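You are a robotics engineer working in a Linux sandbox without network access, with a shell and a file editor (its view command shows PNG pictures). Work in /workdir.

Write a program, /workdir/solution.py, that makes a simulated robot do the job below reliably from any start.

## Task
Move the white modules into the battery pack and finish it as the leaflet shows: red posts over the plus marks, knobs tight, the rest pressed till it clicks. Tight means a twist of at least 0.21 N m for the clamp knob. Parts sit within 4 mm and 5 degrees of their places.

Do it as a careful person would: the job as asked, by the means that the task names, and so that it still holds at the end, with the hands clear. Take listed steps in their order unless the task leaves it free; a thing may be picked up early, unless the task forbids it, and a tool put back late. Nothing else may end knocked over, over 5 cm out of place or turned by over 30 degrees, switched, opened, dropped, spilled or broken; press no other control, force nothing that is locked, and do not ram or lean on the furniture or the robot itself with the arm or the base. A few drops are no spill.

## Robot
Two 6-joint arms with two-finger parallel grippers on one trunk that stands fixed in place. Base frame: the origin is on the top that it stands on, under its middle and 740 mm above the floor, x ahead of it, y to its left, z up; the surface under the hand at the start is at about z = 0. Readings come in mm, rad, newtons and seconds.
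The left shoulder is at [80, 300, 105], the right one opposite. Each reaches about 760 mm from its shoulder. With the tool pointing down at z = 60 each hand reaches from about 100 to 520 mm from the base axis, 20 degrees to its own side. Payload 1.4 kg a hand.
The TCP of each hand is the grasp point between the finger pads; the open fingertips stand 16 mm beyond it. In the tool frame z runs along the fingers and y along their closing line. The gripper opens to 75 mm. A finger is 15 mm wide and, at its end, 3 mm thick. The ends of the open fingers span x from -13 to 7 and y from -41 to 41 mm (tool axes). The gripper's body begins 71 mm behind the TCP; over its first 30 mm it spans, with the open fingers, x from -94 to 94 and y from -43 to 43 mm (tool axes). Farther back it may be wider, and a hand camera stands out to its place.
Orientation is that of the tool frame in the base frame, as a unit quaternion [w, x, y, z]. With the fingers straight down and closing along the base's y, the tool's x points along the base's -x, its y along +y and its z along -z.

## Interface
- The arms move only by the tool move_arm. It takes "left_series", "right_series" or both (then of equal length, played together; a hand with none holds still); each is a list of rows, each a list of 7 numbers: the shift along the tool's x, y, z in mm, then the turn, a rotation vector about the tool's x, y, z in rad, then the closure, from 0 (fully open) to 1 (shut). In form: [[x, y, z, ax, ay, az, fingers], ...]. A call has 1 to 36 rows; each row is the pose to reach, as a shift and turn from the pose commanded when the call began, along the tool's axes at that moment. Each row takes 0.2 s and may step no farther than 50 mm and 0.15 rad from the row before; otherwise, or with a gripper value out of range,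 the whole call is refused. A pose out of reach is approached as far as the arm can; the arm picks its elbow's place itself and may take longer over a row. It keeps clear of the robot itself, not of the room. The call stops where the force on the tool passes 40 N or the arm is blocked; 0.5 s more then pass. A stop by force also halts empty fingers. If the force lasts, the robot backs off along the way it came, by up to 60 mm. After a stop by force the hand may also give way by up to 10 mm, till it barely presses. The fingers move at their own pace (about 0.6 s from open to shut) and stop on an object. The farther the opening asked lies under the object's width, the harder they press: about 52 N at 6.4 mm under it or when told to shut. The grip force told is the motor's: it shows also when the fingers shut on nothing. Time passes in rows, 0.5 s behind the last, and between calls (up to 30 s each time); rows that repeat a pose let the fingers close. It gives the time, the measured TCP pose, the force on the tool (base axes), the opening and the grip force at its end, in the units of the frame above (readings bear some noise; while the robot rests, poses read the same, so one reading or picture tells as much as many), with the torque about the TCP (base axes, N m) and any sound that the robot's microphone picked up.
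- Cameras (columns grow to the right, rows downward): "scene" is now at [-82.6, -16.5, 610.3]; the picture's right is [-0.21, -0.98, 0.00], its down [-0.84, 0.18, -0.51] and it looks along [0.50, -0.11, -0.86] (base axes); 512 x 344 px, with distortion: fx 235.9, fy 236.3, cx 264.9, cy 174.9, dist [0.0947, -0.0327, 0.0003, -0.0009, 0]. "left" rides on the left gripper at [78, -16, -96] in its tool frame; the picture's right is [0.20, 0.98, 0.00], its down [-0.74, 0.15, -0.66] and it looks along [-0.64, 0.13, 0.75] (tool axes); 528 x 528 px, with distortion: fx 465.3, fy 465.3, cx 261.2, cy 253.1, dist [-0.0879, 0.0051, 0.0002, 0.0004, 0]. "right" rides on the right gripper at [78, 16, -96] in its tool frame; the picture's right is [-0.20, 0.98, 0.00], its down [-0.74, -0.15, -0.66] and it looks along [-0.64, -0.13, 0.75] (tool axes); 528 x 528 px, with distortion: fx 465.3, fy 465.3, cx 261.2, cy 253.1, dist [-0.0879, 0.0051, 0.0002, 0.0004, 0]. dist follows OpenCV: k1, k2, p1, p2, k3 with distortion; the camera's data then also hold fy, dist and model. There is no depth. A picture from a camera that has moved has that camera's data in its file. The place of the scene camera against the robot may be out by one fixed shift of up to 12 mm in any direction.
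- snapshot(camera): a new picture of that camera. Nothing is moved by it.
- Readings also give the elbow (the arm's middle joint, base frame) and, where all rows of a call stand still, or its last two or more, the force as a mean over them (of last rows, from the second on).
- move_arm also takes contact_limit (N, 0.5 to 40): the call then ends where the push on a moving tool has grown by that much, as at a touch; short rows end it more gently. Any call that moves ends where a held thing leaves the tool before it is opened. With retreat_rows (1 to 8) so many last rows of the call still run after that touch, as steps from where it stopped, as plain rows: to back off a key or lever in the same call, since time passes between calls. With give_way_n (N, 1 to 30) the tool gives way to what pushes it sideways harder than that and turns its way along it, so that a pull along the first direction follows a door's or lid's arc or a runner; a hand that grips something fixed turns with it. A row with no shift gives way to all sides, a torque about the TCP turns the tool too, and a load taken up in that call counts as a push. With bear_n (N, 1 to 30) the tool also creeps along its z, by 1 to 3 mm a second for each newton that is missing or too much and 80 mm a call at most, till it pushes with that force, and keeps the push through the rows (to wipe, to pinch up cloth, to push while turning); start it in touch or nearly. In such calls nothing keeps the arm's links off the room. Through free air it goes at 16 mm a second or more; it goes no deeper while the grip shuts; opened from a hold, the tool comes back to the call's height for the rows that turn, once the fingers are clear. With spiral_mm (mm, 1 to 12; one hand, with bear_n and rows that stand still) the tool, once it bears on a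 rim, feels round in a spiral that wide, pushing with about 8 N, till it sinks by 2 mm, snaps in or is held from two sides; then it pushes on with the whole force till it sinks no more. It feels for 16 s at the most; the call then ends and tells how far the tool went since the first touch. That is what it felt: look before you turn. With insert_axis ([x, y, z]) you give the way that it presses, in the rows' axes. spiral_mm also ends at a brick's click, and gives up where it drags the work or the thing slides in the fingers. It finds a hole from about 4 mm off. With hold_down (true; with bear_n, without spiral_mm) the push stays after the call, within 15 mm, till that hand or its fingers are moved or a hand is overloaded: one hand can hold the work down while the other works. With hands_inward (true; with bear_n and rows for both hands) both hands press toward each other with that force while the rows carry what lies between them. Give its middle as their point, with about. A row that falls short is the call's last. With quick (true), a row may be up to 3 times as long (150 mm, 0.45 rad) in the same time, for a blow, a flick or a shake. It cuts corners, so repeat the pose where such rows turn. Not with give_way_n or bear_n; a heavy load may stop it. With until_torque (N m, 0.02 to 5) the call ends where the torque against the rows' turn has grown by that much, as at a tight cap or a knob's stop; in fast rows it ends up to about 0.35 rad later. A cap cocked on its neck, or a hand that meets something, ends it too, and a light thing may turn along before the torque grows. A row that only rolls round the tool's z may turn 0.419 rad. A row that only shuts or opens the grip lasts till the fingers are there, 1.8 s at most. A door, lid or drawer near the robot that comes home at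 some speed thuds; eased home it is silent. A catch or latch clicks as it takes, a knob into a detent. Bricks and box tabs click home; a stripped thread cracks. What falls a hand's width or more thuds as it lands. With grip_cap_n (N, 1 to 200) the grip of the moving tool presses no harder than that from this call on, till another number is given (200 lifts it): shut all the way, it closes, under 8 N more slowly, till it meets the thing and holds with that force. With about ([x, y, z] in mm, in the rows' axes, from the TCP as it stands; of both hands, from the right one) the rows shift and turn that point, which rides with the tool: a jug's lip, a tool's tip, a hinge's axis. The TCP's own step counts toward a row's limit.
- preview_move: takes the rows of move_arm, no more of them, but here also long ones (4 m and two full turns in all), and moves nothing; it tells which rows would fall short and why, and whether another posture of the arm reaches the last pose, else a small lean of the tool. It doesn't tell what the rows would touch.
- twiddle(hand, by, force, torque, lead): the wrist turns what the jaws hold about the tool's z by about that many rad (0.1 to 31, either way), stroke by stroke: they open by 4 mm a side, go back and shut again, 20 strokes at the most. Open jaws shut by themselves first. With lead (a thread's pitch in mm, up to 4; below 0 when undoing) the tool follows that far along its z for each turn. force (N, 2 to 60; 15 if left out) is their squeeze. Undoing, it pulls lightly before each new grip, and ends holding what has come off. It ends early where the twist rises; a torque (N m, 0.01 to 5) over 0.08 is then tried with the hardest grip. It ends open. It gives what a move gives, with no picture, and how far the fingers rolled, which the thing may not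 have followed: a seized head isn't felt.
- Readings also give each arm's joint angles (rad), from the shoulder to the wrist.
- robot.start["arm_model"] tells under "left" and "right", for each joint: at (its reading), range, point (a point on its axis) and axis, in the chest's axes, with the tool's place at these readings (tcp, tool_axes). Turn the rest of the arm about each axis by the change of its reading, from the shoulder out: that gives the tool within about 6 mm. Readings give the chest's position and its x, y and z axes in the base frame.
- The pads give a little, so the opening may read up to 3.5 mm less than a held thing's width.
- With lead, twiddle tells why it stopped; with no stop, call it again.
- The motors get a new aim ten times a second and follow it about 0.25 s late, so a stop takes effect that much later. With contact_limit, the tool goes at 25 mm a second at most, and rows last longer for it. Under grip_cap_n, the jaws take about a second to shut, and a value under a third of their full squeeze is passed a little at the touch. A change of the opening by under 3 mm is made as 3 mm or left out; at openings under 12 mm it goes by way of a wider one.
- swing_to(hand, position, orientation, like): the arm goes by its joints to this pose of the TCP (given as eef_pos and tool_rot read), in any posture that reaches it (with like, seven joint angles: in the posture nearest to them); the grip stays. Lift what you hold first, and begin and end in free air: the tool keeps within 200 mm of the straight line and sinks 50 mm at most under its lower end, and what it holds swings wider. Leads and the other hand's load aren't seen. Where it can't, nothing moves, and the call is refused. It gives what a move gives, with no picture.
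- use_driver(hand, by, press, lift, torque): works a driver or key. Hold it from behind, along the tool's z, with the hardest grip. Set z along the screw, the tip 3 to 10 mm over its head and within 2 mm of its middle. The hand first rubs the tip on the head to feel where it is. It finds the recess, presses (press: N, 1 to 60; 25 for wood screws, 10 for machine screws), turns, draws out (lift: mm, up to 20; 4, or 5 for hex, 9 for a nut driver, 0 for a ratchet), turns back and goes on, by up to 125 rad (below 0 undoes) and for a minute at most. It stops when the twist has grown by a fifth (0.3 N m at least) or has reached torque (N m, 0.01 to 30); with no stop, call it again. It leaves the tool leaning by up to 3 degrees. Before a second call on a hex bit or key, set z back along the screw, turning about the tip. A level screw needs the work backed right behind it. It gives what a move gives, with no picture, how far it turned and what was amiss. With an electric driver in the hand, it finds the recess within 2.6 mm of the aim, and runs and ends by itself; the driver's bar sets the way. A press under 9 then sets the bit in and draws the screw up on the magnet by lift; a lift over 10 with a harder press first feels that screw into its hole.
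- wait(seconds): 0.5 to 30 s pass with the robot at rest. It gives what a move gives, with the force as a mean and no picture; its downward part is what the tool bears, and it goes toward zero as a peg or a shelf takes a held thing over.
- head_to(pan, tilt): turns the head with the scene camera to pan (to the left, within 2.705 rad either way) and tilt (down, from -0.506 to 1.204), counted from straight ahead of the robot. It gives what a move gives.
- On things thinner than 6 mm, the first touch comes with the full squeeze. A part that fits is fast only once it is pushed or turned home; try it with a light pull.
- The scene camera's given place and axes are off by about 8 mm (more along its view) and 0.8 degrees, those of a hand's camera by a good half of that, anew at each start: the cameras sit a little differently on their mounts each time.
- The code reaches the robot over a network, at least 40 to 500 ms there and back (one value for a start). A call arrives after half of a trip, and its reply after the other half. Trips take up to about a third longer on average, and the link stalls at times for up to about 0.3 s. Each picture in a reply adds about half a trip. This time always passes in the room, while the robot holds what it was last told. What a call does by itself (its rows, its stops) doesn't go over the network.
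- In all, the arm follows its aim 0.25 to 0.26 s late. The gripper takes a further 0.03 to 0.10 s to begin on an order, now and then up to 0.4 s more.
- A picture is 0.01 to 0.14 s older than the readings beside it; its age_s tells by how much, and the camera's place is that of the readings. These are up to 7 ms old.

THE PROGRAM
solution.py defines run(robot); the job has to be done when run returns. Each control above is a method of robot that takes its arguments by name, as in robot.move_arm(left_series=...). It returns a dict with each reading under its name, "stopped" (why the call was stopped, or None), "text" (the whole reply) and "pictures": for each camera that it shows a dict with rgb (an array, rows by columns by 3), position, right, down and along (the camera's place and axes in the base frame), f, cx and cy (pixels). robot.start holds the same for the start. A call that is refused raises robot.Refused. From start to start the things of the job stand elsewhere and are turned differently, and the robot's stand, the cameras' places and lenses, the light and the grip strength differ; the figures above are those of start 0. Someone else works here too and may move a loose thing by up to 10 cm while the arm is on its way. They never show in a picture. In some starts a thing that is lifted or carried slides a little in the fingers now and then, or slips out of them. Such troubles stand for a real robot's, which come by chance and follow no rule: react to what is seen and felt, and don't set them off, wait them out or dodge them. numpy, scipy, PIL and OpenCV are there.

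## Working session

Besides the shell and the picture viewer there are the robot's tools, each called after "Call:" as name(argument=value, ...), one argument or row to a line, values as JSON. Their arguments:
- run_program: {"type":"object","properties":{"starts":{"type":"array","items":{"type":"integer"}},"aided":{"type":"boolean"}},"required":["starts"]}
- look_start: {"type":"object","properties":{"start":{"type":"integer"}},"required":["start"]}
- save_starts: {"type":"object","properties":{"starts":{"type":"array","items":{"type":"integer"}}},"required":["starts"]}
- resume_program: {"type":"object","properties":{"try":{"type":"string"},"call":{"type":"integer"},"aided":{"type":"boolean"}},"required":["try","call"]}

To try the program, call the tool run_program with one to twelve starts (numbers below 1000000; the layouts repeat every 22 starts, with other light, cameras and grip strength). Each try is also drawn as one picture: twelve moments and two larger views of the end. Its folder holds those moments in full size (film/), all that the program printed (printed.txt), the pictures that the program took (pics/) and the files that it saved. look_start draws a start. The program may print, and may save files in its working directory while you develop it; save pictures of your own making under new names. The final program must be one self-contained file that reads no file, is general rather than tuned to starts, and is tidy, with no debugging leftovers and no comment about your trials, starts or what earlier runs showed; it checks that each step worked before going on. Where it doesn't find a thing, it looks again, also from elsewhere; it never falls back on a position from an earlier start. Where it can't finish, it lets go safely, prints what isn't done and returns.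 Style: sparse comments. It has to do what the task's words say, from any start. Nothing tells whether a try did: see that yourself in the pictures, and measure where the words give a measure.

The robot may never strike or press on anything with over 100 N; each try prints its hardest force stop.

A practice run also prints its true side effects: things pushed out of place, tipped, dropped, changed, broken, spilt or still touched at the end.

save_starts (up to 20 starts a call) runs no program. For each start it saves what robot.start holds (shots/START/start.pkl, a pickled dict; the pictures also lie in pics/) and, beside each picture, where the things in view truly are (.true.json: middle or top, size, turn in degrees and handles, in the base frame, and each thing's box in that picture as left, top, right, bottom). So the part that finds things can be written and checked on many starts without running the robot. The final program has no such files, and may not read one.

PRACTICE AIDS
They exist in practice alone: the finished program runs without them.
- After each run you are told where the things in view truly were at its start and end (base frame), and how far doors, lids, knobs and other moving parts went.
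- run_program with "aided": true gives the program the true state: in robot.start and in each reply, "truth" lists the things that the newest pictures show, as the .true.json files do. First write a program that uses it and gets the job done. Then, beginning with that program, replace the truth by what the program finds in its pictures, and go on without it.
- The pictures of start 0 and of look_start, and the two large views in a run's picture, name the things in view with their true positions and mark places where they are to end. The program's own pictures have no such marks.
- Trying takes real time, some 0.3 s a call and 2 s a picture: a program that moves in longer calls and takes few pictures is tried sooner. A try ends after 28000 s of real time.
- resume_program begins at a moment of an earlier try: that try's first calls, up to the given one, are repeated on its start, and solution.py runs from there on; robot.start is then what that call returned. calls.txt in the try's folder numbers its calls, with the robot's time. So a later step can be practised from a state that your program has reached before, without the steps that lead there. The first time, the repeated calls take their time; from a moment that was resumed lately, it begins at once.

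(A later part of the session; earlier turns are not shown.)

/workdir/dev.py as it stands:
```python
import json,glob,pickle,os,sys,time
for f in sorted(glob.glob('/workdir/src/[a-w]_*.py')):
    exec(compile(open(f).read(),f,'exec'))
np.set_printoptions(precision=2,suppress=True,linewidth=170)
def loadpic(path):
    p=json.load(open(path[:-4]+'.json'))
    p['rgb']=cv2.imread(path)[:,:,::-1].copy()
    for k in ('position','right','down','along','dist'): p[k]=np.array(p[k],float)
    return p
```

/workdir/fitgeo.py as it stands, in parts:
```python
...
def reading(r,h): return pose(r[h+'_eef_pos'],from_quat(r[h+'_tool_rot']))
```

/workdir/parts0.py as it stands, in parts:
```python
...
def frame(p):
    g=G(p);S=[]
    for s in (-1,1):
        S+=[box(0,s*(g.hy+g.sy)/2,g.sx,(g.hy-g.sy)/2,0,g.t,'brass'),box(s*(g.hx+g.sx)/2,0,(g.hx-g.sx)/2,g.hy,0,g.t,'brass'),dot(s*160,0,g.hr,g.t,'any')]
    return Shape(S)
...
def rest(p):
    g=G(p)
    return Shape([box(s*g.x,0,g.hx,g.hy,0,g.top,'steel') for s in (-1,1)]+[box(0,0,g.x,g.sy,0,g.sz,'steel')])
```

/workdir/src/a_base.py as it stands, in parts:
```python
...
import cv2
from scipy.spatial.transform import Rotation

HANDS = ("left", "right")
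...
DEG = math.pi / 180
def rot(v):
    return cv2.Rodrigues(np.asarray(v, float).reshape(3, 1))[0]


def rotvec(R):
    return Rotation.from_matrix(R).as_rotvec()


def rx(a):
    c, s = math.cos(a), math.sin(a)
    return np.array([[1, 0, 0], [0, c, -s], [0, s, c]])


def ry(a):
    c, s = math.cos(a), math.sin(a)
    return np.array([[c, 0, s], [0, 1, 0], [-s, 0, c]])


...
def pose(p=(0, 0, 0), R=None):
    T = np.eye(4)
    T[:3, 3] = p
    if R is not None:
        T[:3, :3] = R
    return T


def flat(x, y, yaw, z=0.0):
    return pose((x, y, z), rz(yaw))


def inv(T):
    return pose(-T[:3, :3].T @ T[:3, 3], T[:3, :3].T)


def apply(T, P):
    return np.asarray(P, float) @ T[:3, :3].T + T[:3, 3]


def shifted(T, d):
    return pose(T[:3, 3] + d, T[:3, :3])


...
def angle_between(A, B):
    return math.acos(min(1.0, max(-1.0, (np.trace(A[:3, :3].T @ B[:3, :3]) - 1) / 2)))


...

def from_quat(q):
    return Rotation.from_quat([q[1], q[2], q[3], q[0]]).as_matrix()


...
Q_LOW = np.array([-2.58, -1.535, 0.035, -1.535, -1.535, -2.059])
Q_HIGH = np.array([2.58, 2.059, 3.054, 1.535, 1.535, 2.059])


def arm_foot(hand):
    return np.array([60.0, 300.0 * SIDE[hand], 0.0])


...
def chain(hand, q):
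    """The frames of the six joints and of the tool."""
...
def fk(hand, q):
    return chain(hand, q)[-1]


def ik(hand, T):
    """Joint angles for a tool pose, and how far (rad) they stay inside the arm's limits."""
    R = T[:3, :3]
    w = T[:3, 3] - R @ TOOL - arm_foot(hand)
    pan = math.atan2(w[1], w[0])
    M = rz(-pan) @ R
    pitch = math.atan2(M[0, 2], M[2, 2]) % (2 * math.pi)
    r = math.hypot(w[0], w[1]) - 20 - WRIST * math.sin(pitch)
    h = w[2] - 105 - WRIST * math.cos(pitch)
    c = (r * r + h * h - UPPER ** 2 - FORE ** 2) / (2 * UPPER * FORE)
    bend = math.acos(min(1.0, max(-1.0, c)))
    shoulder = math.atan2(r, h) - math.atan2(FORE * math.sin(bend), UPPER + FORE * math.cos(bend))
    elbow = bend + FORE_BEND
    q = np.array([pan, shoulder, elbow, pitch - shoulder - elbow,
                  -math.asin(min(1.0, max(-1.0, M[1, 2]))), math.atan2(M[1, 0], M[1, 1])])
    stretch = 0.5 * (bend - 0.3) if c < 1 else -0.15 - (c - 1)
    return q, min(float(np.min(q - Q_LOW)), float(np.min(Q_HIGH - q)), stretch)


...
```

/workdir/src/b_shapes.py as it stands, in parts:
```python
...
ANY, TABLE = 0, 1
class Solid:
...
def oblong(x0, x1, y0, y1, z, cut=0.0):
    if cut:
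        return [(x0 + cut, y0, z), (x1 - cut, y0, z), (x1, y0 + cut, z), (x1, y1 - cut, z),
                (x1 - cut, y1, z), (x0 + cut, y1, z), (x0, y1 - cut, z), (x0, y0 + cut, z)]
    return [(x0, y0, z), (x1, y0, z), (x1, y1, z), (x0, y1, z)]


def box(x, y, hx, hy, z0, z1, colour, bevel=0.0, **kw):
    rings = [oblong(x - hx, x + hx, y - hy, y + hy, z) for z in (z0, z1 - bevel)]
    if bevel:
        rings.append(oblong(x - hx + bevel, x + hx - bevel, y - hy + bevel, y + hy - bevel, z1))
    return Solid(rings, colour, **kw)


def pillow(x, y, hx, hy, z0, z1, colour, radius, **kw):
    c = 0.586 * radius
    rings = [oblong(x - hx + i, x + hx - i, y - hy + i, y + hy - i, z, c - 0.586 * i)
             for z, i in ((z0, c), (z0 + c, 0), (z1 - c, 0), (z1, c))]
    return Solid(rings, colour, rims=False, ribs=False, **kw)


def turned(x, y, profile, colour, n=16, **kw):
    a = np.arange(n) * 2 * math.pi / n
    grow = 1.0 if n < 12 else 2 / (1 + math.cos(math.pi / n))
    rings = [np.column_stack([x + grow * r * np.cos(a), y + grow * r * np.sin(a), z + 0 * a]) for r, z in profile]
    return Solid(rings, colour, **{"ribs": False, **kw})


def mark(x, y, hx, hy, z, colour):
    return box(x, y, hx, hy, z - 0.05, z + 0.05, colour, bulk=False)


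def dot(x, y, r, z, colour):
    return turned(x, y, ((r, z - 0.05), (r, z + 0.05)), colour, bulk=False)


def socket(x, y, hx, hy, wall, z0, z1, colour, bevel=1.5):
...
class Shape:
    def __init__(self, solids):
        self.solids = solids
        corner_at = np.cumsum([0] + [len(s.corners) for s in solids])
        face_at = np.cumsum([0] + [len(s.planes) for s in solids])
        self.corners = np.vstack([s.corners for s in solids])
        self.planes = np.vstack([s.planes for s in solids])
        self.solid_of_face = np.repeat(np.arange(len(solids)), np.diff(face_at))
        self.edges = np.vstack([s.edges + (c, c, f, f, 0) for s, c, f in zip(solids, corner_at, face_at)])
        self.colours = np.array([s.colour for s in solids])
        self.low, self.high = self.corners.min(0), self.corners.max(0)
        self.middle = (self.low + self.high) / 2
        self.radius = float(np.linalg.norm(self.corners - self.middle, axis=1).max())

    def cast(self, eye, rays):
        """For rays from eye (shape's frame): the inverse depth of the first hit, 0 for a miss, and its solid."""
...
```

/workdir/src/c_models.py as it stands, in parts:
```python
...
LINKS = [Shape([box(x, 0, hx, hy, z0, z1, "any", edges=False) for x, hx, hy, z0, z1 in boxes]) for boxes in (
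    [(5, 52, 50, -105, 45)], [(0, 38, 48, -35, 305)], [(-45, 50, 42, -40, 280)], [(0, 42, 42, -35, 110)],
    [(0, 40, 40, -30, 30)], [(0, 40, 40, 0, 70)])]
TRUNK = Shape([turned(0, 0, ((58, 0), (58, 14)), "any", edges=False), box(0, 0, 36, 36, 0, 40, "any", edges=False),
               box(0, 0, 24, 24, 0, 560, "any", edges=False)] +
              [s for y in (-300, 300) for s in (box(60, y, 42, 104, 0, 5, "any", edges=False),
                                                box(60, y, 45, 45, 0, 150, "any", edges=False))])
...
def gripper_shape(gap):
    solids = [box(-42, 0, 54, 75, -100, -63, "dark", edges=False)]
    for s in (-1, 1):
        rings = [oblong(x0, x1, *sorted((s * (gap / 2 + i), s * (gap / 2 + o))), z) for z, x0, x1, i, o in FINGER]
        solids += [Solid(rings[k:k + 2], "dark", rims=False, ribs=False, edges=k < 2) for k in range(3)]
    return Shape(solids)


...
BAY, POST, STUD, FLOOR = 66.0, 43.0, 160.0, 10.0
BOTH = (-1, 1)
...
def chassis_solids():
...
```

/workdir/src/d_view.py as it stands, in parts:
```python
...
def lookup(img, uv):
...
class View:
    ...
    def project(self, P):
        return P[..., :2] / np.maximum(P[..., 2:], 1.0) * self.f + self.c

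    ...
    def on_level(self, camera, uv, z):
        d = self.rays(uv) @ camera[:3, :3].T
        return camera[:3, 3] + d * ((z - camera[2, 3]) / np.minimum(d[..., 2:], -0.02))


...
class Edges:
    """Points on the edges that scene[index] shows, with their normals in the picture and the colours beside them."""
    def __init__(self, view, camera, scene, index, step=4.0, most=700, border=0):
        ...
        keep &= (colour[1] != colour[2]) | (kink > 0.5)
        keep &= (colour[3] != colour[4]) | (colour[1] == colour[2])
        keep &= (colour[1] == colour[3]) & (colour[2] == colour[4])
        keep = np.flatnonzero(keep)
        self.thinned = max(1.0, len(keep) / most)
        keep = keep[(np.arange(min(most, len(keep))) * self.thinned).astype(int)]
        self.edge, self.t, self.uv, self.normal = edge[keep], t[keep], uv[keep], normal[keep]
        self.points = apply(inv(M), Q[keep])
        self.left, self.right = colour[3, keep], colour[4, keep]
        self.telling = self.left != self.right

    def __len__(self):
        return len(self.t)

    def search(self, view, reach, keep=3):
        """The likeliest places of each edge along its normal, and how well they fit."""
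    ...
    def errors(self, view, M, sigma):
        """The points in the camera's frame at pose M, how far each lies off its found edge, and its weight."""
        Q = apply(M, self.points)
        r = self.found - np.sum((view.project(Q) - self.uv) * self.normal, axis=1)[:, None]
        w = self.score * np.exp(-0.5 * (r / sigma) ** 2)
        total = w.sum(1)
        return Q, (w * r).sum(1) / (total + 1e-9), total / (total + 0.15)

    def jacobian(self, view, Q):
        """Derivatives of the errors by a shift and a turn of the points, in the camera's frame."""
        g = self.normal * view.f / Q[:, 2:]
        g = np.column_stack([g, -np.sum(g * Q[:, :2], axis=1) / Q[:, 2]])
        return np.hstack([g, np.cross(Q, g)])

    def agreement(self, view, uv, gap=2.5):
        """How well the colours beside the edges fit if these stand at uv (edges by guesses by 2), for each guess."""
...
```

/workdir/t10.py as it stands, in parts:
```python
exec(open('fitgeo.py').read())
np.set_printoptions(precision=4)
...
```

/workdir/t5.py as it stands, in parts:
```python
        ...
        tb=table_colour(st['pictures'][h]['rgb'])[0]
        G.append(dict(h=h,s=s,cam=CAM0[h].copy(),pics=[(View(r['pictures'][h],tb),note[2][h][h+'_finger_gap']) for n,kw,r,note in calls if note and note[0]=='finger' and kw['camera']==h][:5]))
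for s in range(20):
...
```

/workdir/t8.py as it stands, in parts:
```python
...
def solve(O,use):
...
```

```bash
cd /workdir && cat >> src/c_models.py <<'E'


def module_solids():
    solids = [Solid([oblong(-25 + i, 25 - i, -58 + i, 58 - i, z, 0.8) for z, i in ((0, 1.5), (5, 0.3))], "dark", False, False),
              pillow(0, 0, 25, 58, 4.5, 57, "white", 1.5)]
    for s, colour in ((1, "red"), (-1, "dark")):
        solids += [mark(0, s * 43.3, 21, 11.2, 57, colour), turned(0, s * POST, ((9, 57), (9, 59.5)), colour, n=12),
                   turned(0, s * POST, ((4, 59.5), (4, 70.3), (2.5, 72)), "copper", n=12, rims=False)]
    return solids


def spacer_solids():
    return [box(0, 0, 6.5, 47.5, 0, 57, "dark"), box(0, 0, 6.5, 11, 57, 81, "dark", 1.5)]


def frame_solids():
    return [solid for s in BOTH for solid in (box(0, s * 21, 144, 6, 0, 8, "brass"), box(s * 160, 0, 16, 27, 0, 8, "brass"),
                                              dot(s * STUD, 0, 4.1, 8, "any"))]


def knob_solids():
    return [turned(0, 0, ((7.5, 0), (7.5, 14)), "shiny"), turned(0, 0, ((15, 14), (15, 30)), "sky", n=10), dot(0, 0, 3.2, 30, "any")]


def link_solids():
    return [pillow(0, 0, 44, 9.9, 0, 18, "orange", 1.3)] + [dot(s * BAY / 2, 0, 6.1, 18, "dark") for s in BOTH]


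def cap_solids(colour):
    return [turned(0, 0, ((10, 0), (10, 19), (8, 21)), colour)]


def monitor_solids():
    return [box(0, 0, 20, 4, 0, 11, "dark"), pillow(0, 0, 28, 11, 10, 50, "green", 2.2),
            mark(0, 29, 22.2, 8.2, 11, "white").moved(pose(R=rx(math.pi / 2)))]


def plug_solids():
    return [box(0, 0, 15, 7, 0, 11, "dark"), pillow(0, 0, 22, 13, 10, 28, "orange", 2), box(0, 0, 12, 7, 27, 43, "orange"),
            pillow(0, 0, 26, 9, 42, 54, "orange", 2.5)]


def stand_solids():
    return [box(0, 0, 85, 20, 0, 4, "steel")] + socket(-45, 0, 25.55, 9.57, 5, 4, 15, "steel") + \
        socket(50, 0, 20.55, 12.55, 5, 4, 15, "steel")


def rack_solids():
    return [box(0, 0, 106, 40, 0, 6, "steel")] + [box(k * 44 + s * 9, 0, 2, 30, 6, 16, "steel") for k in range(-2, 3) for s in BOTH]


def rest_solids():
    return [box(s * 100, 0, 6, 40, 0, 14, "steel") for s in BOTH] + [box(0, 0, 100, 8, 0, 4, "steel")]


def leaflet_solids():
    board = [box(0, 135, 210, 135, -3, 0, "white"), mark(0, 135, 200, 125, 0, "any")]
    return [solid.moved(pose(R=rx(1.3))) for solid in board] + [box(0, 60, 210, 55, 0, 2, "any", edges=False)]


def lying(shape, R, lift=0.0):
    """The pose in which a shape, turned by R, rests on the table with its middle over the origin."""
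    middle = R @ shape.middle
    return pose((-middle[0], -middle[1], lift - (shape.corners @ R[2]).min()), R)


class Kind:
    def __init__(self, name, solids, count, colour, anchor, period, rests=((0, 0),), lift=0.0, mass=0.0):
        """colour, anchor: a patch by which it is spotted; period: of its symmetry about z; rests: its turns about x and y."""
        self.name, self.shape, self.count, self.mass = name, Shape(solids), count, mass
        self.colour, self.anchor, self.period = colour, np.array(anchor, float), period * DEG
        self.rests = [lying(self.shape, rx(a * DEG) @ ry(b * DEG), lift) for a, b in rests]


CHASSIS = Kind("chassis", chassis_solids(), 1, "orange", (75, -94, 20), 360)
MODULE = Kind("module", module_solids(), 4, "red", (0, 43, 57), 360, mass=0.3)
SPACER = Kind("cooling spacer", spacer_solids(), 5, "dark", (0, 0, 50), 180, mass=0.04)
FRAME = Kind("clamp frame", frame_solids(), 1, "brass", (0, 0, 8), 180, lift=14, mass=0.15)
KNOB = Kind("clamp knob", knob_solids(), 2, "sky", (0, 0, 26), 36, mass=0.02)
LINK = Kind("busbar link", link_solids(), 3, "orange", (0, 0, 14), 180, mass=0.04)
RED_CAP = Kind("red cap", cap_solids("red"), 1, "red", (0, 0, 14), 1, mass=0.01)
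BLACK_CAP = Kind("black cap", cap_solids("dark"), 1, "dark", (0, 0, 12), 1, mass=0.01)
MONITOR = Kind("cell monitor", monitor_solids(), 1, "green", (0, 0, 30), 360, ((-90, 0),), mass=0.04)
PLUG = Kind("service plug", plug_solids(), 1, "orange", (0, 0, 30), 180, ((-90, 0),), mass=0.04)
STAND = Kind("plug stand", stand_solids(), 1, "steel", (0, 0, 4), 360)
RACK = Kind("spacer rack", rack_solids(), 1, "steel", (0, 0, 6), 180)
FULL_RACK = Kind("full rack", rack_solids() + [s.moved(pose((k * 44, 0, 6))) for k in range(-2, 3) for s in spacer_solids()],
                 1, "dark", (0, 0, 45), 180)
REST = Kind("frame rest", rest_solids(), 1, "steel", (0, 0, 6), 180)
LEAFLET = Kind("leaflet", leaflet_solids(), 1, "white", (0, 30, 110), 360)
E
python - <<'E'
import re
s=open('/workdir/src/d_view.py').read()
s=s.replace('''    def jacobian(self, view, Q):
        """Derivatives of the errors by a shift and a turn of the points, in the camera's frame."""''','''    def jacobian(self, view, Q, about=0.0):
        """Derivatives of the errors by a shift and a turn of the points, in the camera's frame."""''')
s=s.replace("return np.hstack([g, np.cross(Q, g)])","return np.hstack([g, np.cross(Q - about, g)])")
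s=s.replace('''        self.left, self.right = colour[3, keep], colour[4, keep]
        self.telling = self.left != self.right

    def __len__''','''        self.left, self.right = colour[3, keep], colour[4, keep]
        self.telling = self.left != self.right
        self.length = step * self.thinned

    def __len__''')
open('/workdir/src/d_view.py','w').write(s)
s=open('/workdir/src/a_base.py').read()
s=s.replace('''def from_quat(q):''','''def cross_matrix(v):
    return np.array([[0, -v[2], v[1]], [v[2], 0, -v[0]], [-v[1], v[0], 0]])


def nudged(T, d):
    """T shifted by d[:3] and turned about its own origin by d[3:], both in the outer frame's axes."""
    return pose(T[:3, 3] + d[:3], rot(d[3:]) @ T[:3, :3])


def difference(A, B):
    return np.concatenate([A[:3, 3] - B[:3, 3], rotvec(A[:3, :3] @ B[:3, :3].T)])


def lever(r):
    """Carries a shift and turn over to a point r farther on."""
    M = np.eye(6)
    M[:3, 3:] = -cross_matrix(r)
    return M


def both_turned(R):
    return np.kron(np.eye(2), R[:3, :3])


def spread(shift, turn):
    return np.concatenate([np.broadcast_to(shift, 3), np.broadcast_to(turn, 3) * DEG])


def from_quat(q):''')
s=s.replace('''def ik(hand, T):''','''def jacobian(frames):
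    axes = np.array([F[:3, k] for F, k in zip(frames, (2, 1, 1, 1, 0, 2))])
    return np.hstack([np.cross(axes, frames[-1][:3, 3] - np.array([F[:3, 3] for F in frames[:6]])), axes]).T


def torque_of(frames, point, force):
    """The joint torques (N m) of a force on the tool."""
    return jacobian(frames).T @ np.concatenate([force, np.cross(point - frames[-1][:3, 3], force)]) / 1000


def own_weight(frames):
    J, torque = jacobian(frames), np.zeros(6)
    for k, centre, mass in LINK_MASSES:
        r, f = apply(frames[k], centre) - frames[-1][:3, 3], -9.81e-3 * mass
        torque[:k + 1] += f * (J[2] + r[1] * J[3] - r[0] * J[4])[:k + 1]
    return torque


def ik(hand, T):''')
s=s.replace('''Q_HIGH = np.array([2.58, 2.059, 3.054, 1.535, 1.535, 2.059])
''','''Q_HIGH = np.array([2.58, 2.059, 3.054, 1.535, 1.535, 2.059])
LINK_MASSES = ((1, (0, 0, 132), 1.47), (2, (-54, 0, 121), 0.98), (3, (-40, 0, 55), 0.47), (4, (0, 0, 35), 0.4),
               (5, (5, 0, 85), 0.65))
''')
open('/workdir/src/a_base.py','w').write(s)
E
cat > src/e_world.py <<'E'


# What is believed about the arms' errors, the cameras and the things: one Kalman filter.

TOLD_MOUNT = {"left": pose((78.3, -16.15, -95.4), rot((-0.5997, -0.4876, 1.3035))),
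              "right": pose((78.1, 16.2, -97.9), rot((-0.5147, -0.6328, 1.6893)))}
OFFSET, FLEX, PLAY, BASE, SLACK, MOUNT = (slice(6 * k, 6 * k + 6) for k in range(6))
ARM_MEAN = np.concatenate([np.zeros(6), np.array([0, 0.04, -0.04, 0.42, 0.55, 0]) * DEG,
                           np.array([-0.18, -0.05, 0, -0.07, -0.13, -0.09]) * DEG, spread((0, 0, -1.3), (0, -1, 0)), np.zeros(12)])
ARM_SD = np.concatenate([np.array([0.7, 0.7, 0.7, 2.4, 1.6, 3.2]) * DEG, np.array([0, 0.05, 0.06, 0.15, 0.15, 0]) * DEG,
                         np.full(6, 0.06 * DEG), spread((9, 4, 2.5), (0.4, 0.5, 0)), spread(0.35, 0.09), spread(3.5, 0.3)])
ON_TABLE = spread((60, 60, 0.15), (0.1, 0.1, 15))


class Thing:
    def __init__(self, kind, T, at):
        self.kind, self.shape, self.T, self.at = kind, kind.shape, T, at
        self.hand = None
        self.fixed = kind.mass == 0

    def __repr__(self):
        return self.kind.name


class Posture:
    """An arm as it is read: its joints, the way each moved last, the finger gap and the force that it exerts."""

    def __init__(self, hand):
        self.hand, self.q, self.way, self.gap, self.push = hand, np.zeros(6), np.zeros(6), 75.0, np.zeros(6)
        self.held = None
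        self.seen_at = None

    def weight(self, frames):
        torque = own_weight(frames)
        if self.held:
            centre = apply(frames[-1] @ self.held.T, self.held.shape.middle)
            torque = torque + torque_of(frames, centre, np.array([0, 0, -9.81 * self.held.kind.mass]))
        return torque


class World:
    def __init__(self):
        self.arms = {hand: Posture(hand) for hand in HANDS}
        self.at = {"left": slice(0, 36), "right": slice(36, 72), "scene": slice(72, 78)}
        self.x = np.concatenate([ARM_MEAN, ARM_MEAN, np.zeros(6)])
        self.x[self.at["right"]][MOUNT][2] = 2.5
        self.P = np.diag(np.concatenate([ARM_SD, ARM_SD, spread(10, 0.7)]) ** 2)
        self.head, self.things, self.spare = None, [], []
        self.rng = np.random.default_rng(0)

    def all(self, kind):
        return [thing for thing in self.things if thing.kind is kind]

    def add(self, kind, T, sd=ON_TABLE):
        if not self.spare:
            self.spare.append(slice(len(self.P), len(self.P) + 6))
            self.P = np.pad(self.P, (0, 6))
        thing = Thing(kind, T, self.spare.pop())
        self.things.append(thing)
        self.define(thing, T, sd)
        return thing

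    def remove(self, thing):
        self.things.remove(thing)
        self.spare.append(thing.at)

    def define(self, thing, T, sd, like=None):
        """Sets a thing's pose anew; like, a pose and its derivatives, is what it stands or hangs on."""
        thing.T = T
        J = np.zeros((6, len(self.P))) if like is None else lever(T[:3, 3] - like[0][:3, 3]) @ like[1]
        JP = J @ self.P
        self.P[thing.at], self.P[:, thing.at] = JP, JP.T
        self.P[thing.at, thing.at] = JP @ J.T + np.diag(sd ** 2)

    def loosen(self, at, sd):
        self.P[at, at] += np.diag(sd ** 2)

    def arm_pose(self, hand, q, way, derivatives=False):
        x, arm = self.x[self.at[hand]], self.arms[hand]
        weight = arm.weight(chain(hand, q)) - arm.push
        frames = chain(hand, q + x[OFFSET] + x[FLEX] * weight + x[PLAY] * way)
        foot = pose(arm_foot(hand))
        base = nudged(foot, x[BASE]) @ inv(foot)
        T = nudged(base @ frames[-1], x[SLACK])
        if not derivatives:
            return T
        J, joints = np.zeros((6, len(self.P))), both_turned(base) @ jacobian(frames)
        J[:, self.at[hand]][:, :30] = np.hstack([joints, joints * weight, joints * way, lever(T[:3, 3] - foot[:3, 3]), np.eye(6)])
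        return T, J

    def tool(self, hand, derivatives=False):
        return self.arm_pose(hand, self.arms[hand].q, self.arms[hand].way, derivatives)

    def joints_for(self, hand, T, way=np.zeros(6), near=None):
        """The readings at which the tool truly stands at T."""
        q = ik(hand, T)[0] if near is None else near
        for _ in range(3 if near is None else 2):
            q = ik(hand, T @ inv(self.arm_pose(hand, q, way)) @ fk(hand, q))[0]
        return q

    def riding(self, hand, local, at):
        T, J = self.tool(hand, True)
        J = lever(T[:3, :3] @ local[:3, 3]) @ J
        J[:, at] += both_turned(T)
        return T @ local, J

    def mount(self, hand):
        return nudged(TOLD_MOUNT[hand], self.x[self.at[hand]][MOUNT])

    def camera(self, eye):
        if eye in HANDS:
            return self.riding(eye, self.mount(eye), slice(self.at[eye].stop - 6, self.at[eye].stop))
        J = np.zeros((6, len(self.P)))
        J[:, self.at[eye]] = np.eye(6)
        return nudged(self.head, self.x[self.at[eye]]), J

    def place(self, thing):
        if thing.hand:
            return self.riding(thing.hand, thing.T, thing.at)
        J = np.zeros((6, len(self.P)))
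        J[:, thing.at] = np.eye(6)
        return thing.T, J

    def where(self, thing):
        return self.tool(thing.hand) @ thing.T if thing.hand else thing.T

    def robot_parts(self, eye=None):
        parts = [(TRUNK, np.eye(4))]
        for hand, arm in self.arms.items():
            parts.append((gripper_shape(round(arm.gap, 1)), self.tool(hand)))
            if hand != eye:
                parts += list(zip(LINKS, chain(hand, arm.q + self.x[self.at[hand]][OFFSET])))
        return parts

    def scene(self, eye):
        return [(thing.shape, self.where(thing)) for thing in self.things] + self.robot_parts(eye)

    def aim(self, eye, view):
        """Takes in where a camera stood for a picture."""
        if eye in HANDS:
            arm = self.arms[eye]
            arm.q = ik(eye, view.told @ inv(TOLD_MOUNT[eye]))[0]
            moved = 9.0 if arm.seen_at is None else np.abs(arm.q - arm.seen_at).max()
            keep, arm.seen_at = math.exp(-moved / 0.5 - 0.1 * (moved > 0.002)), arm.q
            at = slice(self.at[eye].start + SLACK.start, self.at[eye].start + SLACK.stop)
            self.x[at] *= keep
            self.P[at] *= keep
            self.P[:, at] *= keep
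            self.loosen(at, ARM_SD[SLACK] * math.sqrt(1 - keep ** 2))
        else:
            if self.head is not None:
                self.loosen(self.at[eye], spread(8, 0.7) * angle_between(self.head, view.told))
            self.head = view.told

    def state(self):
        return self.x.copy(), [thing.T for thing in self.things]

    def set_state(self, state, change=None):
        self.x = state[0].copy() if change is None else state[0] + change[:len(self.x)]
        for thing, T in zip(self.things, state[1]):
            thing.T = T if change is None else nudged(T, change[thing.at])

    def relative(self, eye, thing):
        """The pose of a thing (None: the eye's own gripper) in a camera's frame, and its derivatives."""
        C, JC = self.camera(eye)
        T, JT = self.place(thing) if thing else self.tool(eye, True)
        return C, inv(C) @ T, both_turned(C).T @ (JT - lever(T[:3, 3] - C[:3, 3]) @ JC)

    def sweep(self, view, edges, M, S):
        """The best change of pose M, of covariance S, by the colours beside the edges."""
        Q = apply(M, edges.points)
        values, vectors = np.linalg.eigh(S)
        L = vectors * np.sqrt(np.maximum(values, 0))
        moves = L[:3].T + np.cross(L[3:].T, (Q - M[:3, 3])[:, None])
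        B = (moves[..., :2] - moves[..., 2:] * (Q[:, :2] / Q[:, 2:])[:, None]) * view.f / Q[:, None, 2:]
        values, vectors = np.linalg.eigh(np.einsum("nji,nki->jk", B, B) / len(B))
        pixels = np.sqrt(np.maximum(values, 1e-9))
        if pixels.max() < 1.8 or edges.telling.sum() < 6:
            return np.zeros(6), min(pixels.max(), 6.0)
        B = np.einsum("nji,jk->nik", B, vectors).astype(np.float32)
        guesses = self.rng.normal(size=(int(np.clip(20 * np.prod(np.maximum(1, pixels / 2.5)), 150, 5000)), 6)) * 1.3
        guesses[0] = 0
        size = np.clip(0.12 * np.ptp(edges.uv, axis=0).min(), 1.5, 4.5)
        for gap, jitter in ((size, 3.0), (min(size, 3.0), 1.5), (min(size, 2.5), 0.0)):
            uv = edges.uv[:, None].astype(np.float32) + (B @ guesses.T.astype(np.float32)).transpose(0, 2, 1)
            best = guesses[np.argsort(0.004 * np.sum(guesses ** 2, axis=1) - edges.agreement(view, uv, gap))[:20]]
            guesses = np.vstack([best, np.repeat(best, 15, 0) + self.rng.normal(size=(300, 6)) * np.minimum(jitter / pixels, 0.5)])
        return L @ vectors @ best[0], 2.5

    def fit(self, eye, view, thing, near=None, least=0.45, gate=30.0):
        """Fits a thing's edges in a picture and takes the result in; gives the share that fit, None if too little shows."""
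        start, change = self.state(), np.zeros(len(self.P))
        index = self.things.index(thing) if thing else len(self.things) + 1 + (eye == "right") * (1 + len(LINKS))
        floor = np.diag((spread(0.12, 0.08) if eye in HANDS else spread(1.5, 0.8)) ** 2)
        C, M, H = self.relative(eye, thing)
        S = H @ self.P @ H.T + floor
        edges = Edges(view, C, self.scene(eye), index, step=5 if eye in HANDS else 2.5, most=220)
        if len(edges) < 8:
            return None
        searched = S
        if near is not None:
            N = both_turned(C).T @ np.diag(near ** -2.0) @ both_turned(C)
            searched = np.linalg.inv(np.linalg.inv(S) + N)
        offset, doubt = self.sweep(view, edges, M, searched)
        for sigma in (doubt, 1.2, 0.7) if doubt > 1.5 else (1.3, 0.7):
            pull = np.linalg.solve(S, offset)
            change = self.P @ H.T @ pull
            self.set_state(start, change)
            C, M, H = self.relative(eye, thing)
            S, base = H @ self.P @ H.T + floor, H @ change
            edges = Edges(view, C, self.scene(eye), index, step=3.5 if eye in HANDS else 2, most=500)
            if len(edges) < 8:
                self.set_state(start)
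                return None
            edges.search(view, math.ceil(2 * sigma + 1.5))
            offset = base + floor @ pull
            for wide in (1.5, 1, 1):
                moved = nudged(M, offset - base)
                Q, r, w = edges.errors(view, moved, wide * sigma)
                if thing is None:
                    w = w * (edges.points[:, 2] > -42) * edges.telling
                J = edges.jacobian(view, Q, moved[:3, 3])
                weighted = J.T * w * min(1, edges.length / 25) / (0.3 + 0.3 * sigma) ** 2
                A = weighted @ J
                offset = S @ np.linalg.solve(np.eye(6) + A @ S, A @ offset + weighted @ r)
        pull = np.linalg.solve(S, offset)
        counted = np.where(edges.telling, 1.0, 0.3) * (True if thing else edges.points[:, 2] > -42)
        share = float(counted @ w / (counted.sum() + 2))
        self.last_fit = dict(edges=edges, w=w, M=moved, surprise=float(pull @ offset), share=share)
        if share < least or pull @ offset > gate:
            self.set_state(start)
            return min(share, 0.99 * least)
        PH = self.P @ H.T
        self.set_state(start, PH @ pull)
        self.P -= PH @ np.linalg.solve(np.eye(6) + A @ S, A) @ PH.T
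        self.P = (self.P + self.P.T) / 2
        return share
E
cat > src/f_find.py <<'E'


# Finding things in a picture by their colours.

def rests_period(kind, rest):
    return kind.period if abs(rest[2, 2]) > 0.9 else 2 * math.pi


class Finder:
    def __init__(self, world, eye, view):
        self.world, self.eye, self.view = world, eye, view
        self.cell = 1 if eye == "scene" else 3
        columns, rows = np.meshgrid(np.arange(0, view.w, self.cell), np.arange(0, view.h, self.cell))
        self.uv = np.stack([columns, rows], -1).astype(np.float32)
        self.rays = view.rays(self.uv).reshape(-1, 3)
        self.camera = world.camera(eye)[0]
        self.near = np.zeros(columns.shape, np.float32)
        self.known = np.full(columns.shape, -1)
        self.cover(world.scene(eye))

    def cover(self, scene):
        near, colour, which = (v.reshape(self.near.shape) for v in cast(self.rays, self.camera, scene))
        hit = (which >= 0) & (near > self.near)
        self.near[hit], self.known[hit] = near[hit], colour[hit]

    def seeds(self, kind, most):
        """Middles of the patches of a kind's colour that nothing known accounts for."""
        view, level = self.view, apply(kind.rests[0], kind.anchor)[2]
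        ground = view.on_level(self.camera, self.uv, level)
        depth = (ground - self.camera[:3, 3]) @ self.camera[:3, 2]
        usable = (ground[..., 0] > -150) & (ground[..., 0] < 830) & (np.abs(ground[..., 1]) < 950) & (depth < 1200)
        taken = cv2.dilate((self.known >= 0).astype(np.uint8), np.ones((3, 3), np.uint8)) > 0
        like = (view.like(kind.colour) * view.valid)[::self.cell, ::self.cell] * usable * ~taken
        patch = min(kind.shape.radius * 0.35, 40) if kind not in (CHASSIS, MODULE) else 12
        size = patch * view.f[0] / np.median(depth[usable]) / self.cell if usable.any() else 1
        like = cv2.GaussianBlur(like, (0, 0), max(size, 1))
        reach = 2 * int(max(size, 1.5)) + 1
        rows, columns = np.nonzero((like >= cv2.dilate(like, np.ones((reach, reach), np.uint8))) & (like > 0.1))
        order = np.argsort(-like[rows, columns])[:most]
        return ground[rows[order], columns[order]]

    def match(self, kind, poses, slide):
        """The best of these poses, each shifted in the picture by up to slide (mm): its score and the pose."""
        view, camera, shape = self.view, self.camera, kind.shape
        into = inv(camera)
        middle = apply(into @ poses[0], shape.middle)
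        corners = np.vstack([apply(into @ T, shape.hull) for T in poses])
        if corners[:, 2].min() < 40:
            return -1.0, poses[0]
        uv = view.project(corners)
        step = max(shape.radius * view.f[0] / middle[2] / (30 if shape.radius > 100 else 17), 0.7)
        pad = int(slide * view.f[0] / middle[2] / step) + 1
        low, count = uv.min(0) - (3 + pad) * step, np.minimum(np.ptp(uv, axis=0) / step, 150).astype(int) + 7 + 2 * pad
        grid = low + step * np.stack(np.meshgrid(np.arange(count[0]), np.arange(count[1])), -1)
        hidden = lookup(self.near, grid / self.cell)
        shown = lookup(view.valid, grid) * (hidden < 1 / (middle[2] + 0.2 * shape.radius))
        table = lookup(view.like("table"), grid)
        inside = {c: shown * ((lookup(view.like(c), grid) if c != ANY else 0.7 - 0.7 * table) * 1.3 - 0.3 - 0.7 * table)
                  for c in np.unique(shape.colours)}
        main = np.bincount(shape.colours, [np.prod(np.sort(np.ptp(s.corners, axis=0))[1:]) for s in shape.solids]).argmax()
        around = shown * (hidden == 0) * (table - (lookup(view.like(main), grid) if main != ANY else 0))
        inner = grid[pad:-pad, pad:-pad]
        rays, best = view.rays(inner).reshape(-1, 3), (-1.0, poses[0])
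        for T in poses:
            M = inv(T) @ camera
            near, solid = (v.reshape(inner.shape[:2]) for v in shape.cast(M[:3, 3], rays @ M[:3, :3].T))
            body = near > 0
            ring = (cv2.dilate(body.astype(np.uint8), np.ones((5, 5), np.uint8)) > 0) & ~body
            total, weights = 0.0, 1e-6
            for evidence, mask in [(around, ring)] + [(inside[c], body & (shape.colours[solid] == c)) for c in inside]:
                if mask.any():
                    weight = math.sqrt(mask.sum())
                    total = total + cv2.matchTemplate(evidence.astype(np.float32), mask.astype(np.float32), cv2.TM_CCORR) / weight
                    weights += weight
            if body.any() and total.max() / weights > best[0]:
                shift = (np.array(np.unravel_index(total.argmax(), total.shape))[::-1] - pad) * step
                centre = apply(T, shape.middle)
                there = view.on_level(camera, view.project(apply(into, centre)) + shift, centre[2])
                best = (float(total.max() / weights), shifted(T, there - centre))
        return best

    def guess(self, kind, seed, rest):
        period = rests_period(kind, rest)
        stride = min(0.3, 14 / kind.shape.radius)
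        yaws = np.linspace(0, period, math.ceil(period / stride), endpoint=False)
        if kind is LEAFLET:
            yaws = np.arange(-0.6, 0.61, 0.1) - math.pi / 2
        anchor = apply(rest, kind.anchor)
        poses = [flat(*seed[:2], yaw) @ pose((-anchor[0], -anchor[1], 0)) @ rest for yaw in yaws]
        score, T = self.match(kind, poses, 20 if kind in (CHASSIS, MODULE) else 0.7 * kind.shape.radius)
        if score > 0.1:
            centre = pose(apply(T, kind.shape.middle) * (1, 1, 0))
            turns = np.linspace(-1, 1, 7) * min(stride, period / 2) if period > 0.1 else [0]
            score, T = self.match(kind, [centre @ flat(0, 0, a) @ inv(centre) @ T for a in turns], 0.12 * kind.shape.radius)
        return score, T

    def guesses(self, kind, least, most=10):
        found = [self.guess(kind, seed, rest) for seed in self.seeds(kind, most) for rest in kind.rests]
        return sorted((g for g in found if g[0] > least), key=lambda g: -g[0])
E
python - <<'E'
s=open('/workdir/src/b_shapes.py').read()
s=s.replace('''        self.radius = float(np.linalg.norm(self.corners - self.middle, axis=1).max())
''','''        self.radius = float(np.linalg.norm(self.corners - self.middle, axis=1).max())
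        self.hull = self.corners[ConvexHull(self.corners).vertices]
''')
open('/workdir/src/b_shapes.py','w').write(s)
s=open('/workdir/src/a_base.py').read()
s=s.replace("from scipy.spatial.transform","from scipy.spatial import ConvexHull\nfrom scipy.spatial.transform")
open('/workdir/src/a_base.py','w').write(s)
E
cat > devw.py <<'E'
exec(open('fitgeo.py').read())
def world_from(r):
    W=World()
    for h in HANDS: W.arms[h].q=ik(h,reading(r,h))[0];W.arms[h].gap=r[h+'_finger_gap']
    return W
def overlay(W,eye,view,scale=2,extra=()):
    im=cv2.resize(np.clip(view.rgb,0,255).astype(np.uint8)[:,:,::-1].copy(),None,fx=scale,fy=scale,interpolation=cv2.INTER_CUBIC)
    C=W.camera(eye)[0];sc=W.scene(eye)
    for k,t in enumerate(W.things):
        E=Edges(view,C,sc,k,step=2.5 if eye=='scene' else 4,most=600)
        for p in E.uv: cv2.circle(im,(int((p[0]+0.5)*scale*16-8),int((p[1]+0.5)*scale*16-8)),10,(0,255,255),-1,cv2.LINE_AA,4)
    if eye in HANDS: im=im[::-1,::-1].copy()
    for t,txt in extra:
        p=view.project(apply(inv(C)@W.where(t),t.shape.middle))
        if eye in HANDS: p=np.array([view.w,view.h])-p
        cv2.putText(im,txt,(int(p[0]*scale)+8,int(p[1]*scale)-8),0,0.4,(0,255,0),1)
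    return im
def tile(ims,cols,out='v/m.png'):
    ims=list(ims);H=max(i.shape[0] for i in ims);Wd=max(i.shape[1] for i in ims)
    ims=[cv2.copyMakeBorder(i,0,H-i.shape[0],0,Wd-i.shape[1],cv2.BORDER_CONSTANT) for i in ims]
    while len(ims)%cols: ims.append(np.zeros_like(ims[0]))
    cv2.imwrite(out,np.vstack([np.hstack(ims[i:i+cols]) for i in range(0,len(ims),cols)]))
E
cat > t12.py <<'E'
exec(open('devw.py').read())
ims=[]
for s in (3,5,10,17):
    st,calls=pickle.load(open(f'runs/005_start{s}/log.pkl','rb'))
    n,kw,r,note=[c for c in calls if c[3] and c[1].get('camera')=='scene'][0]
    W=world_from(note[2]['left']);v=View(r['pictures']['scene']);W.aim('scene',v)
    t0=time.time();F=Finder(W,'scene',v);ex=[];print('start',s,time.time()-t0)
    for kind in (CHASSIS,LEAFLET,FRAME,MODULE,FULL_RACK,LINK,PLUG,MONITOR,KNOB,RED_CAP,BLACK_CAP,STAND):
        t0=time.time();G=F.guesses(kind,0.1);out=[]
        for sc,T in G:
            if len(W.all(kind))>=kind.count: break
            if any(np.linalg.norm(t.T[:3,3]-T[:3,3])<20 for t in W.things): continue
            t=W.add(kind,T);q=W.fit('scene',v,t,spread(4,3),least=0.2);F.cover([(t.shape,t.T)]);ex.append((t,'%s %.2f'%(kind.name[-6:],sc)));out.append(q and round(q,2))
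        print(kind.name,'%.1fs'%(time.time()-t0),[round(g[0],2) for g in G],out)
    ims.append(overlay(W,'scene',v,1.55,ex))
tile(ims,2)
E
python t12.py
```

```text
start 3 0.10962533950805664
chassis 7.0s [] []
leaflet 0.3s [0.46, 0.45, 0.4, 0.26, 0.25, 0.1] [0.26]
clamp frame 0.1s [0.19] [0.7]
module 0.5s [0.6, 0.58, 0.5, 0.41] [0.73, 0.78, 0.63, 0.72]
full rack 1.0s [0.32, 0.17, 0.15, 0.13] [0.27]
busbar link 0.1s [0.49, 0.47, 0.35, 0.32] [0.61, 0.75, 0.52]
service plug 0.1s [0.63] [0.62]
cell monitor 0.1s [0.54] [0.54]
clamp knob 0.0s [] []
red cap 0.0s [] []
black cap 0.0s [0.46, 0.44, 0.35, 0.34, 0.32, 0.29, 0.27, 0.23, 0.22, 0.2] [0.67]
plug stand 0.5s [0.49, 0.48, 0.46, 0.41, 0.36, 0.28, 0.19, 0.13] [0.63]
start 5 0.10125422477722168
chassis 5.7s [] []
leaflet 0.4s [0.49, 0.49, 0.44, 0.44, 0.43, 0.4, 0.3] [0.08]
clamp frame 0.0s [] []
module 0.5s [0.65, 0.62, 0.59, 0.54] [0.79, 0.8, 0.75, 0.74]
full rack 1.9s [0.36, 0.3, 0.28, 0.26, 0.23, 0.22, 0.2, 0.15, 0.15] [0.71]
busbar link 0.1s [0.46, 0.43, 0.22, 0.18] [0.73, 0.72, 0.33]
service plug 0.1s [0.17] [0.21]
cell monitor 0.1s [0.58] [0.61]
clamp knob 0.1s [0.38, 0.33] [0.73, 0.59]
red cap 0.0s [0.35] [None]
black cap 0.0s [0.42, 0.33, 0.29, 0.29, 0.21, 0.16, 0.14, 0.14, 0.13, 0.13] [0.64]
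plug stand 0.6s [0.62, 0.52, 0.43, 0.42, 0.41, 0.4, 0.4, 0.35, 0.32, 0.27] [0.7]
start 10 0.08217501640319824
chassis 5.1s [] []
leaflet 0.3s [0.42, 0.35, 0.33, 0.3, 0.21, 0.2] [0.36]
clamp frame 0.0s [] []
module 0.5s [0.54, 0.51, 0.39, 0.34] [0.79, 0.68, 0.58, 0.73]
full rack 1.7s [0.67, 0.25, 0.2, 0.19, 0.17, 0.15, 0.14, 0.12, 0.11, 0.11] [0.72]
busbar link 0.1s [0.42, 0.39, 0.39, 0.28] [0.75, 0.51, 0.73]
service plug 0.0s [0.51] [0.72]
cell monitor 0.1s [0.52, 0.13] [0.73]
clamp knob 0.1s [0.39, 0.13, 0.13] [0.66, None]
red cap 0.0s [0.48] [0.77]
black cap 0.0s [0.23, 0.22, 0.2, 0.19, 0.18, 0.17, 0.17, 0.14, 0.12, 0.11] [0.34]
plug stand 0.6s [0.58, 0.53, 0.43, 0.4, 0.39, 0.35, 0.31, 0.3, 0.24, 0.19] [0.75]
start 17 0.09528803825378418
chassis 4.2s [] []
leaflet 0.4s [0.49, 0.49, 0.44, 0.44, 0.28, 0.26, 0.25, 0.25] [0.03]
clamp frame 0.0s [] []
module 0.6s [0.58, 0.55, 0.52, 0.47] [0.77, 0.77, 0.73, 0.68]
full rack 1.6s [0.31, 0.27, 0.23, 0.22, 0.22, 0.14, 0.11] [0.6]
busbar link 0.1s [0.43, 0.3, 0.26] [0.4, 0.12, None]
service plug 0.1s [0.32] [0.56]
cell monitor 0.0s [] []
clamp knob 0.1s [0.45] [0.62]
red cap 0.0s [0.46] [0.74]
black cap 0.0s [0.35, 0.25, 0.24, 0.22, 0.19, 0.18, 0.17, 0.16, 0.16, 0.14] [0.57]
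plug stand 0.6s [0.58, 0.44, 0.43, 0.42, 0.41, 0.41, 0.41, 0.4, 0.39, 0.27] [0.68]
```

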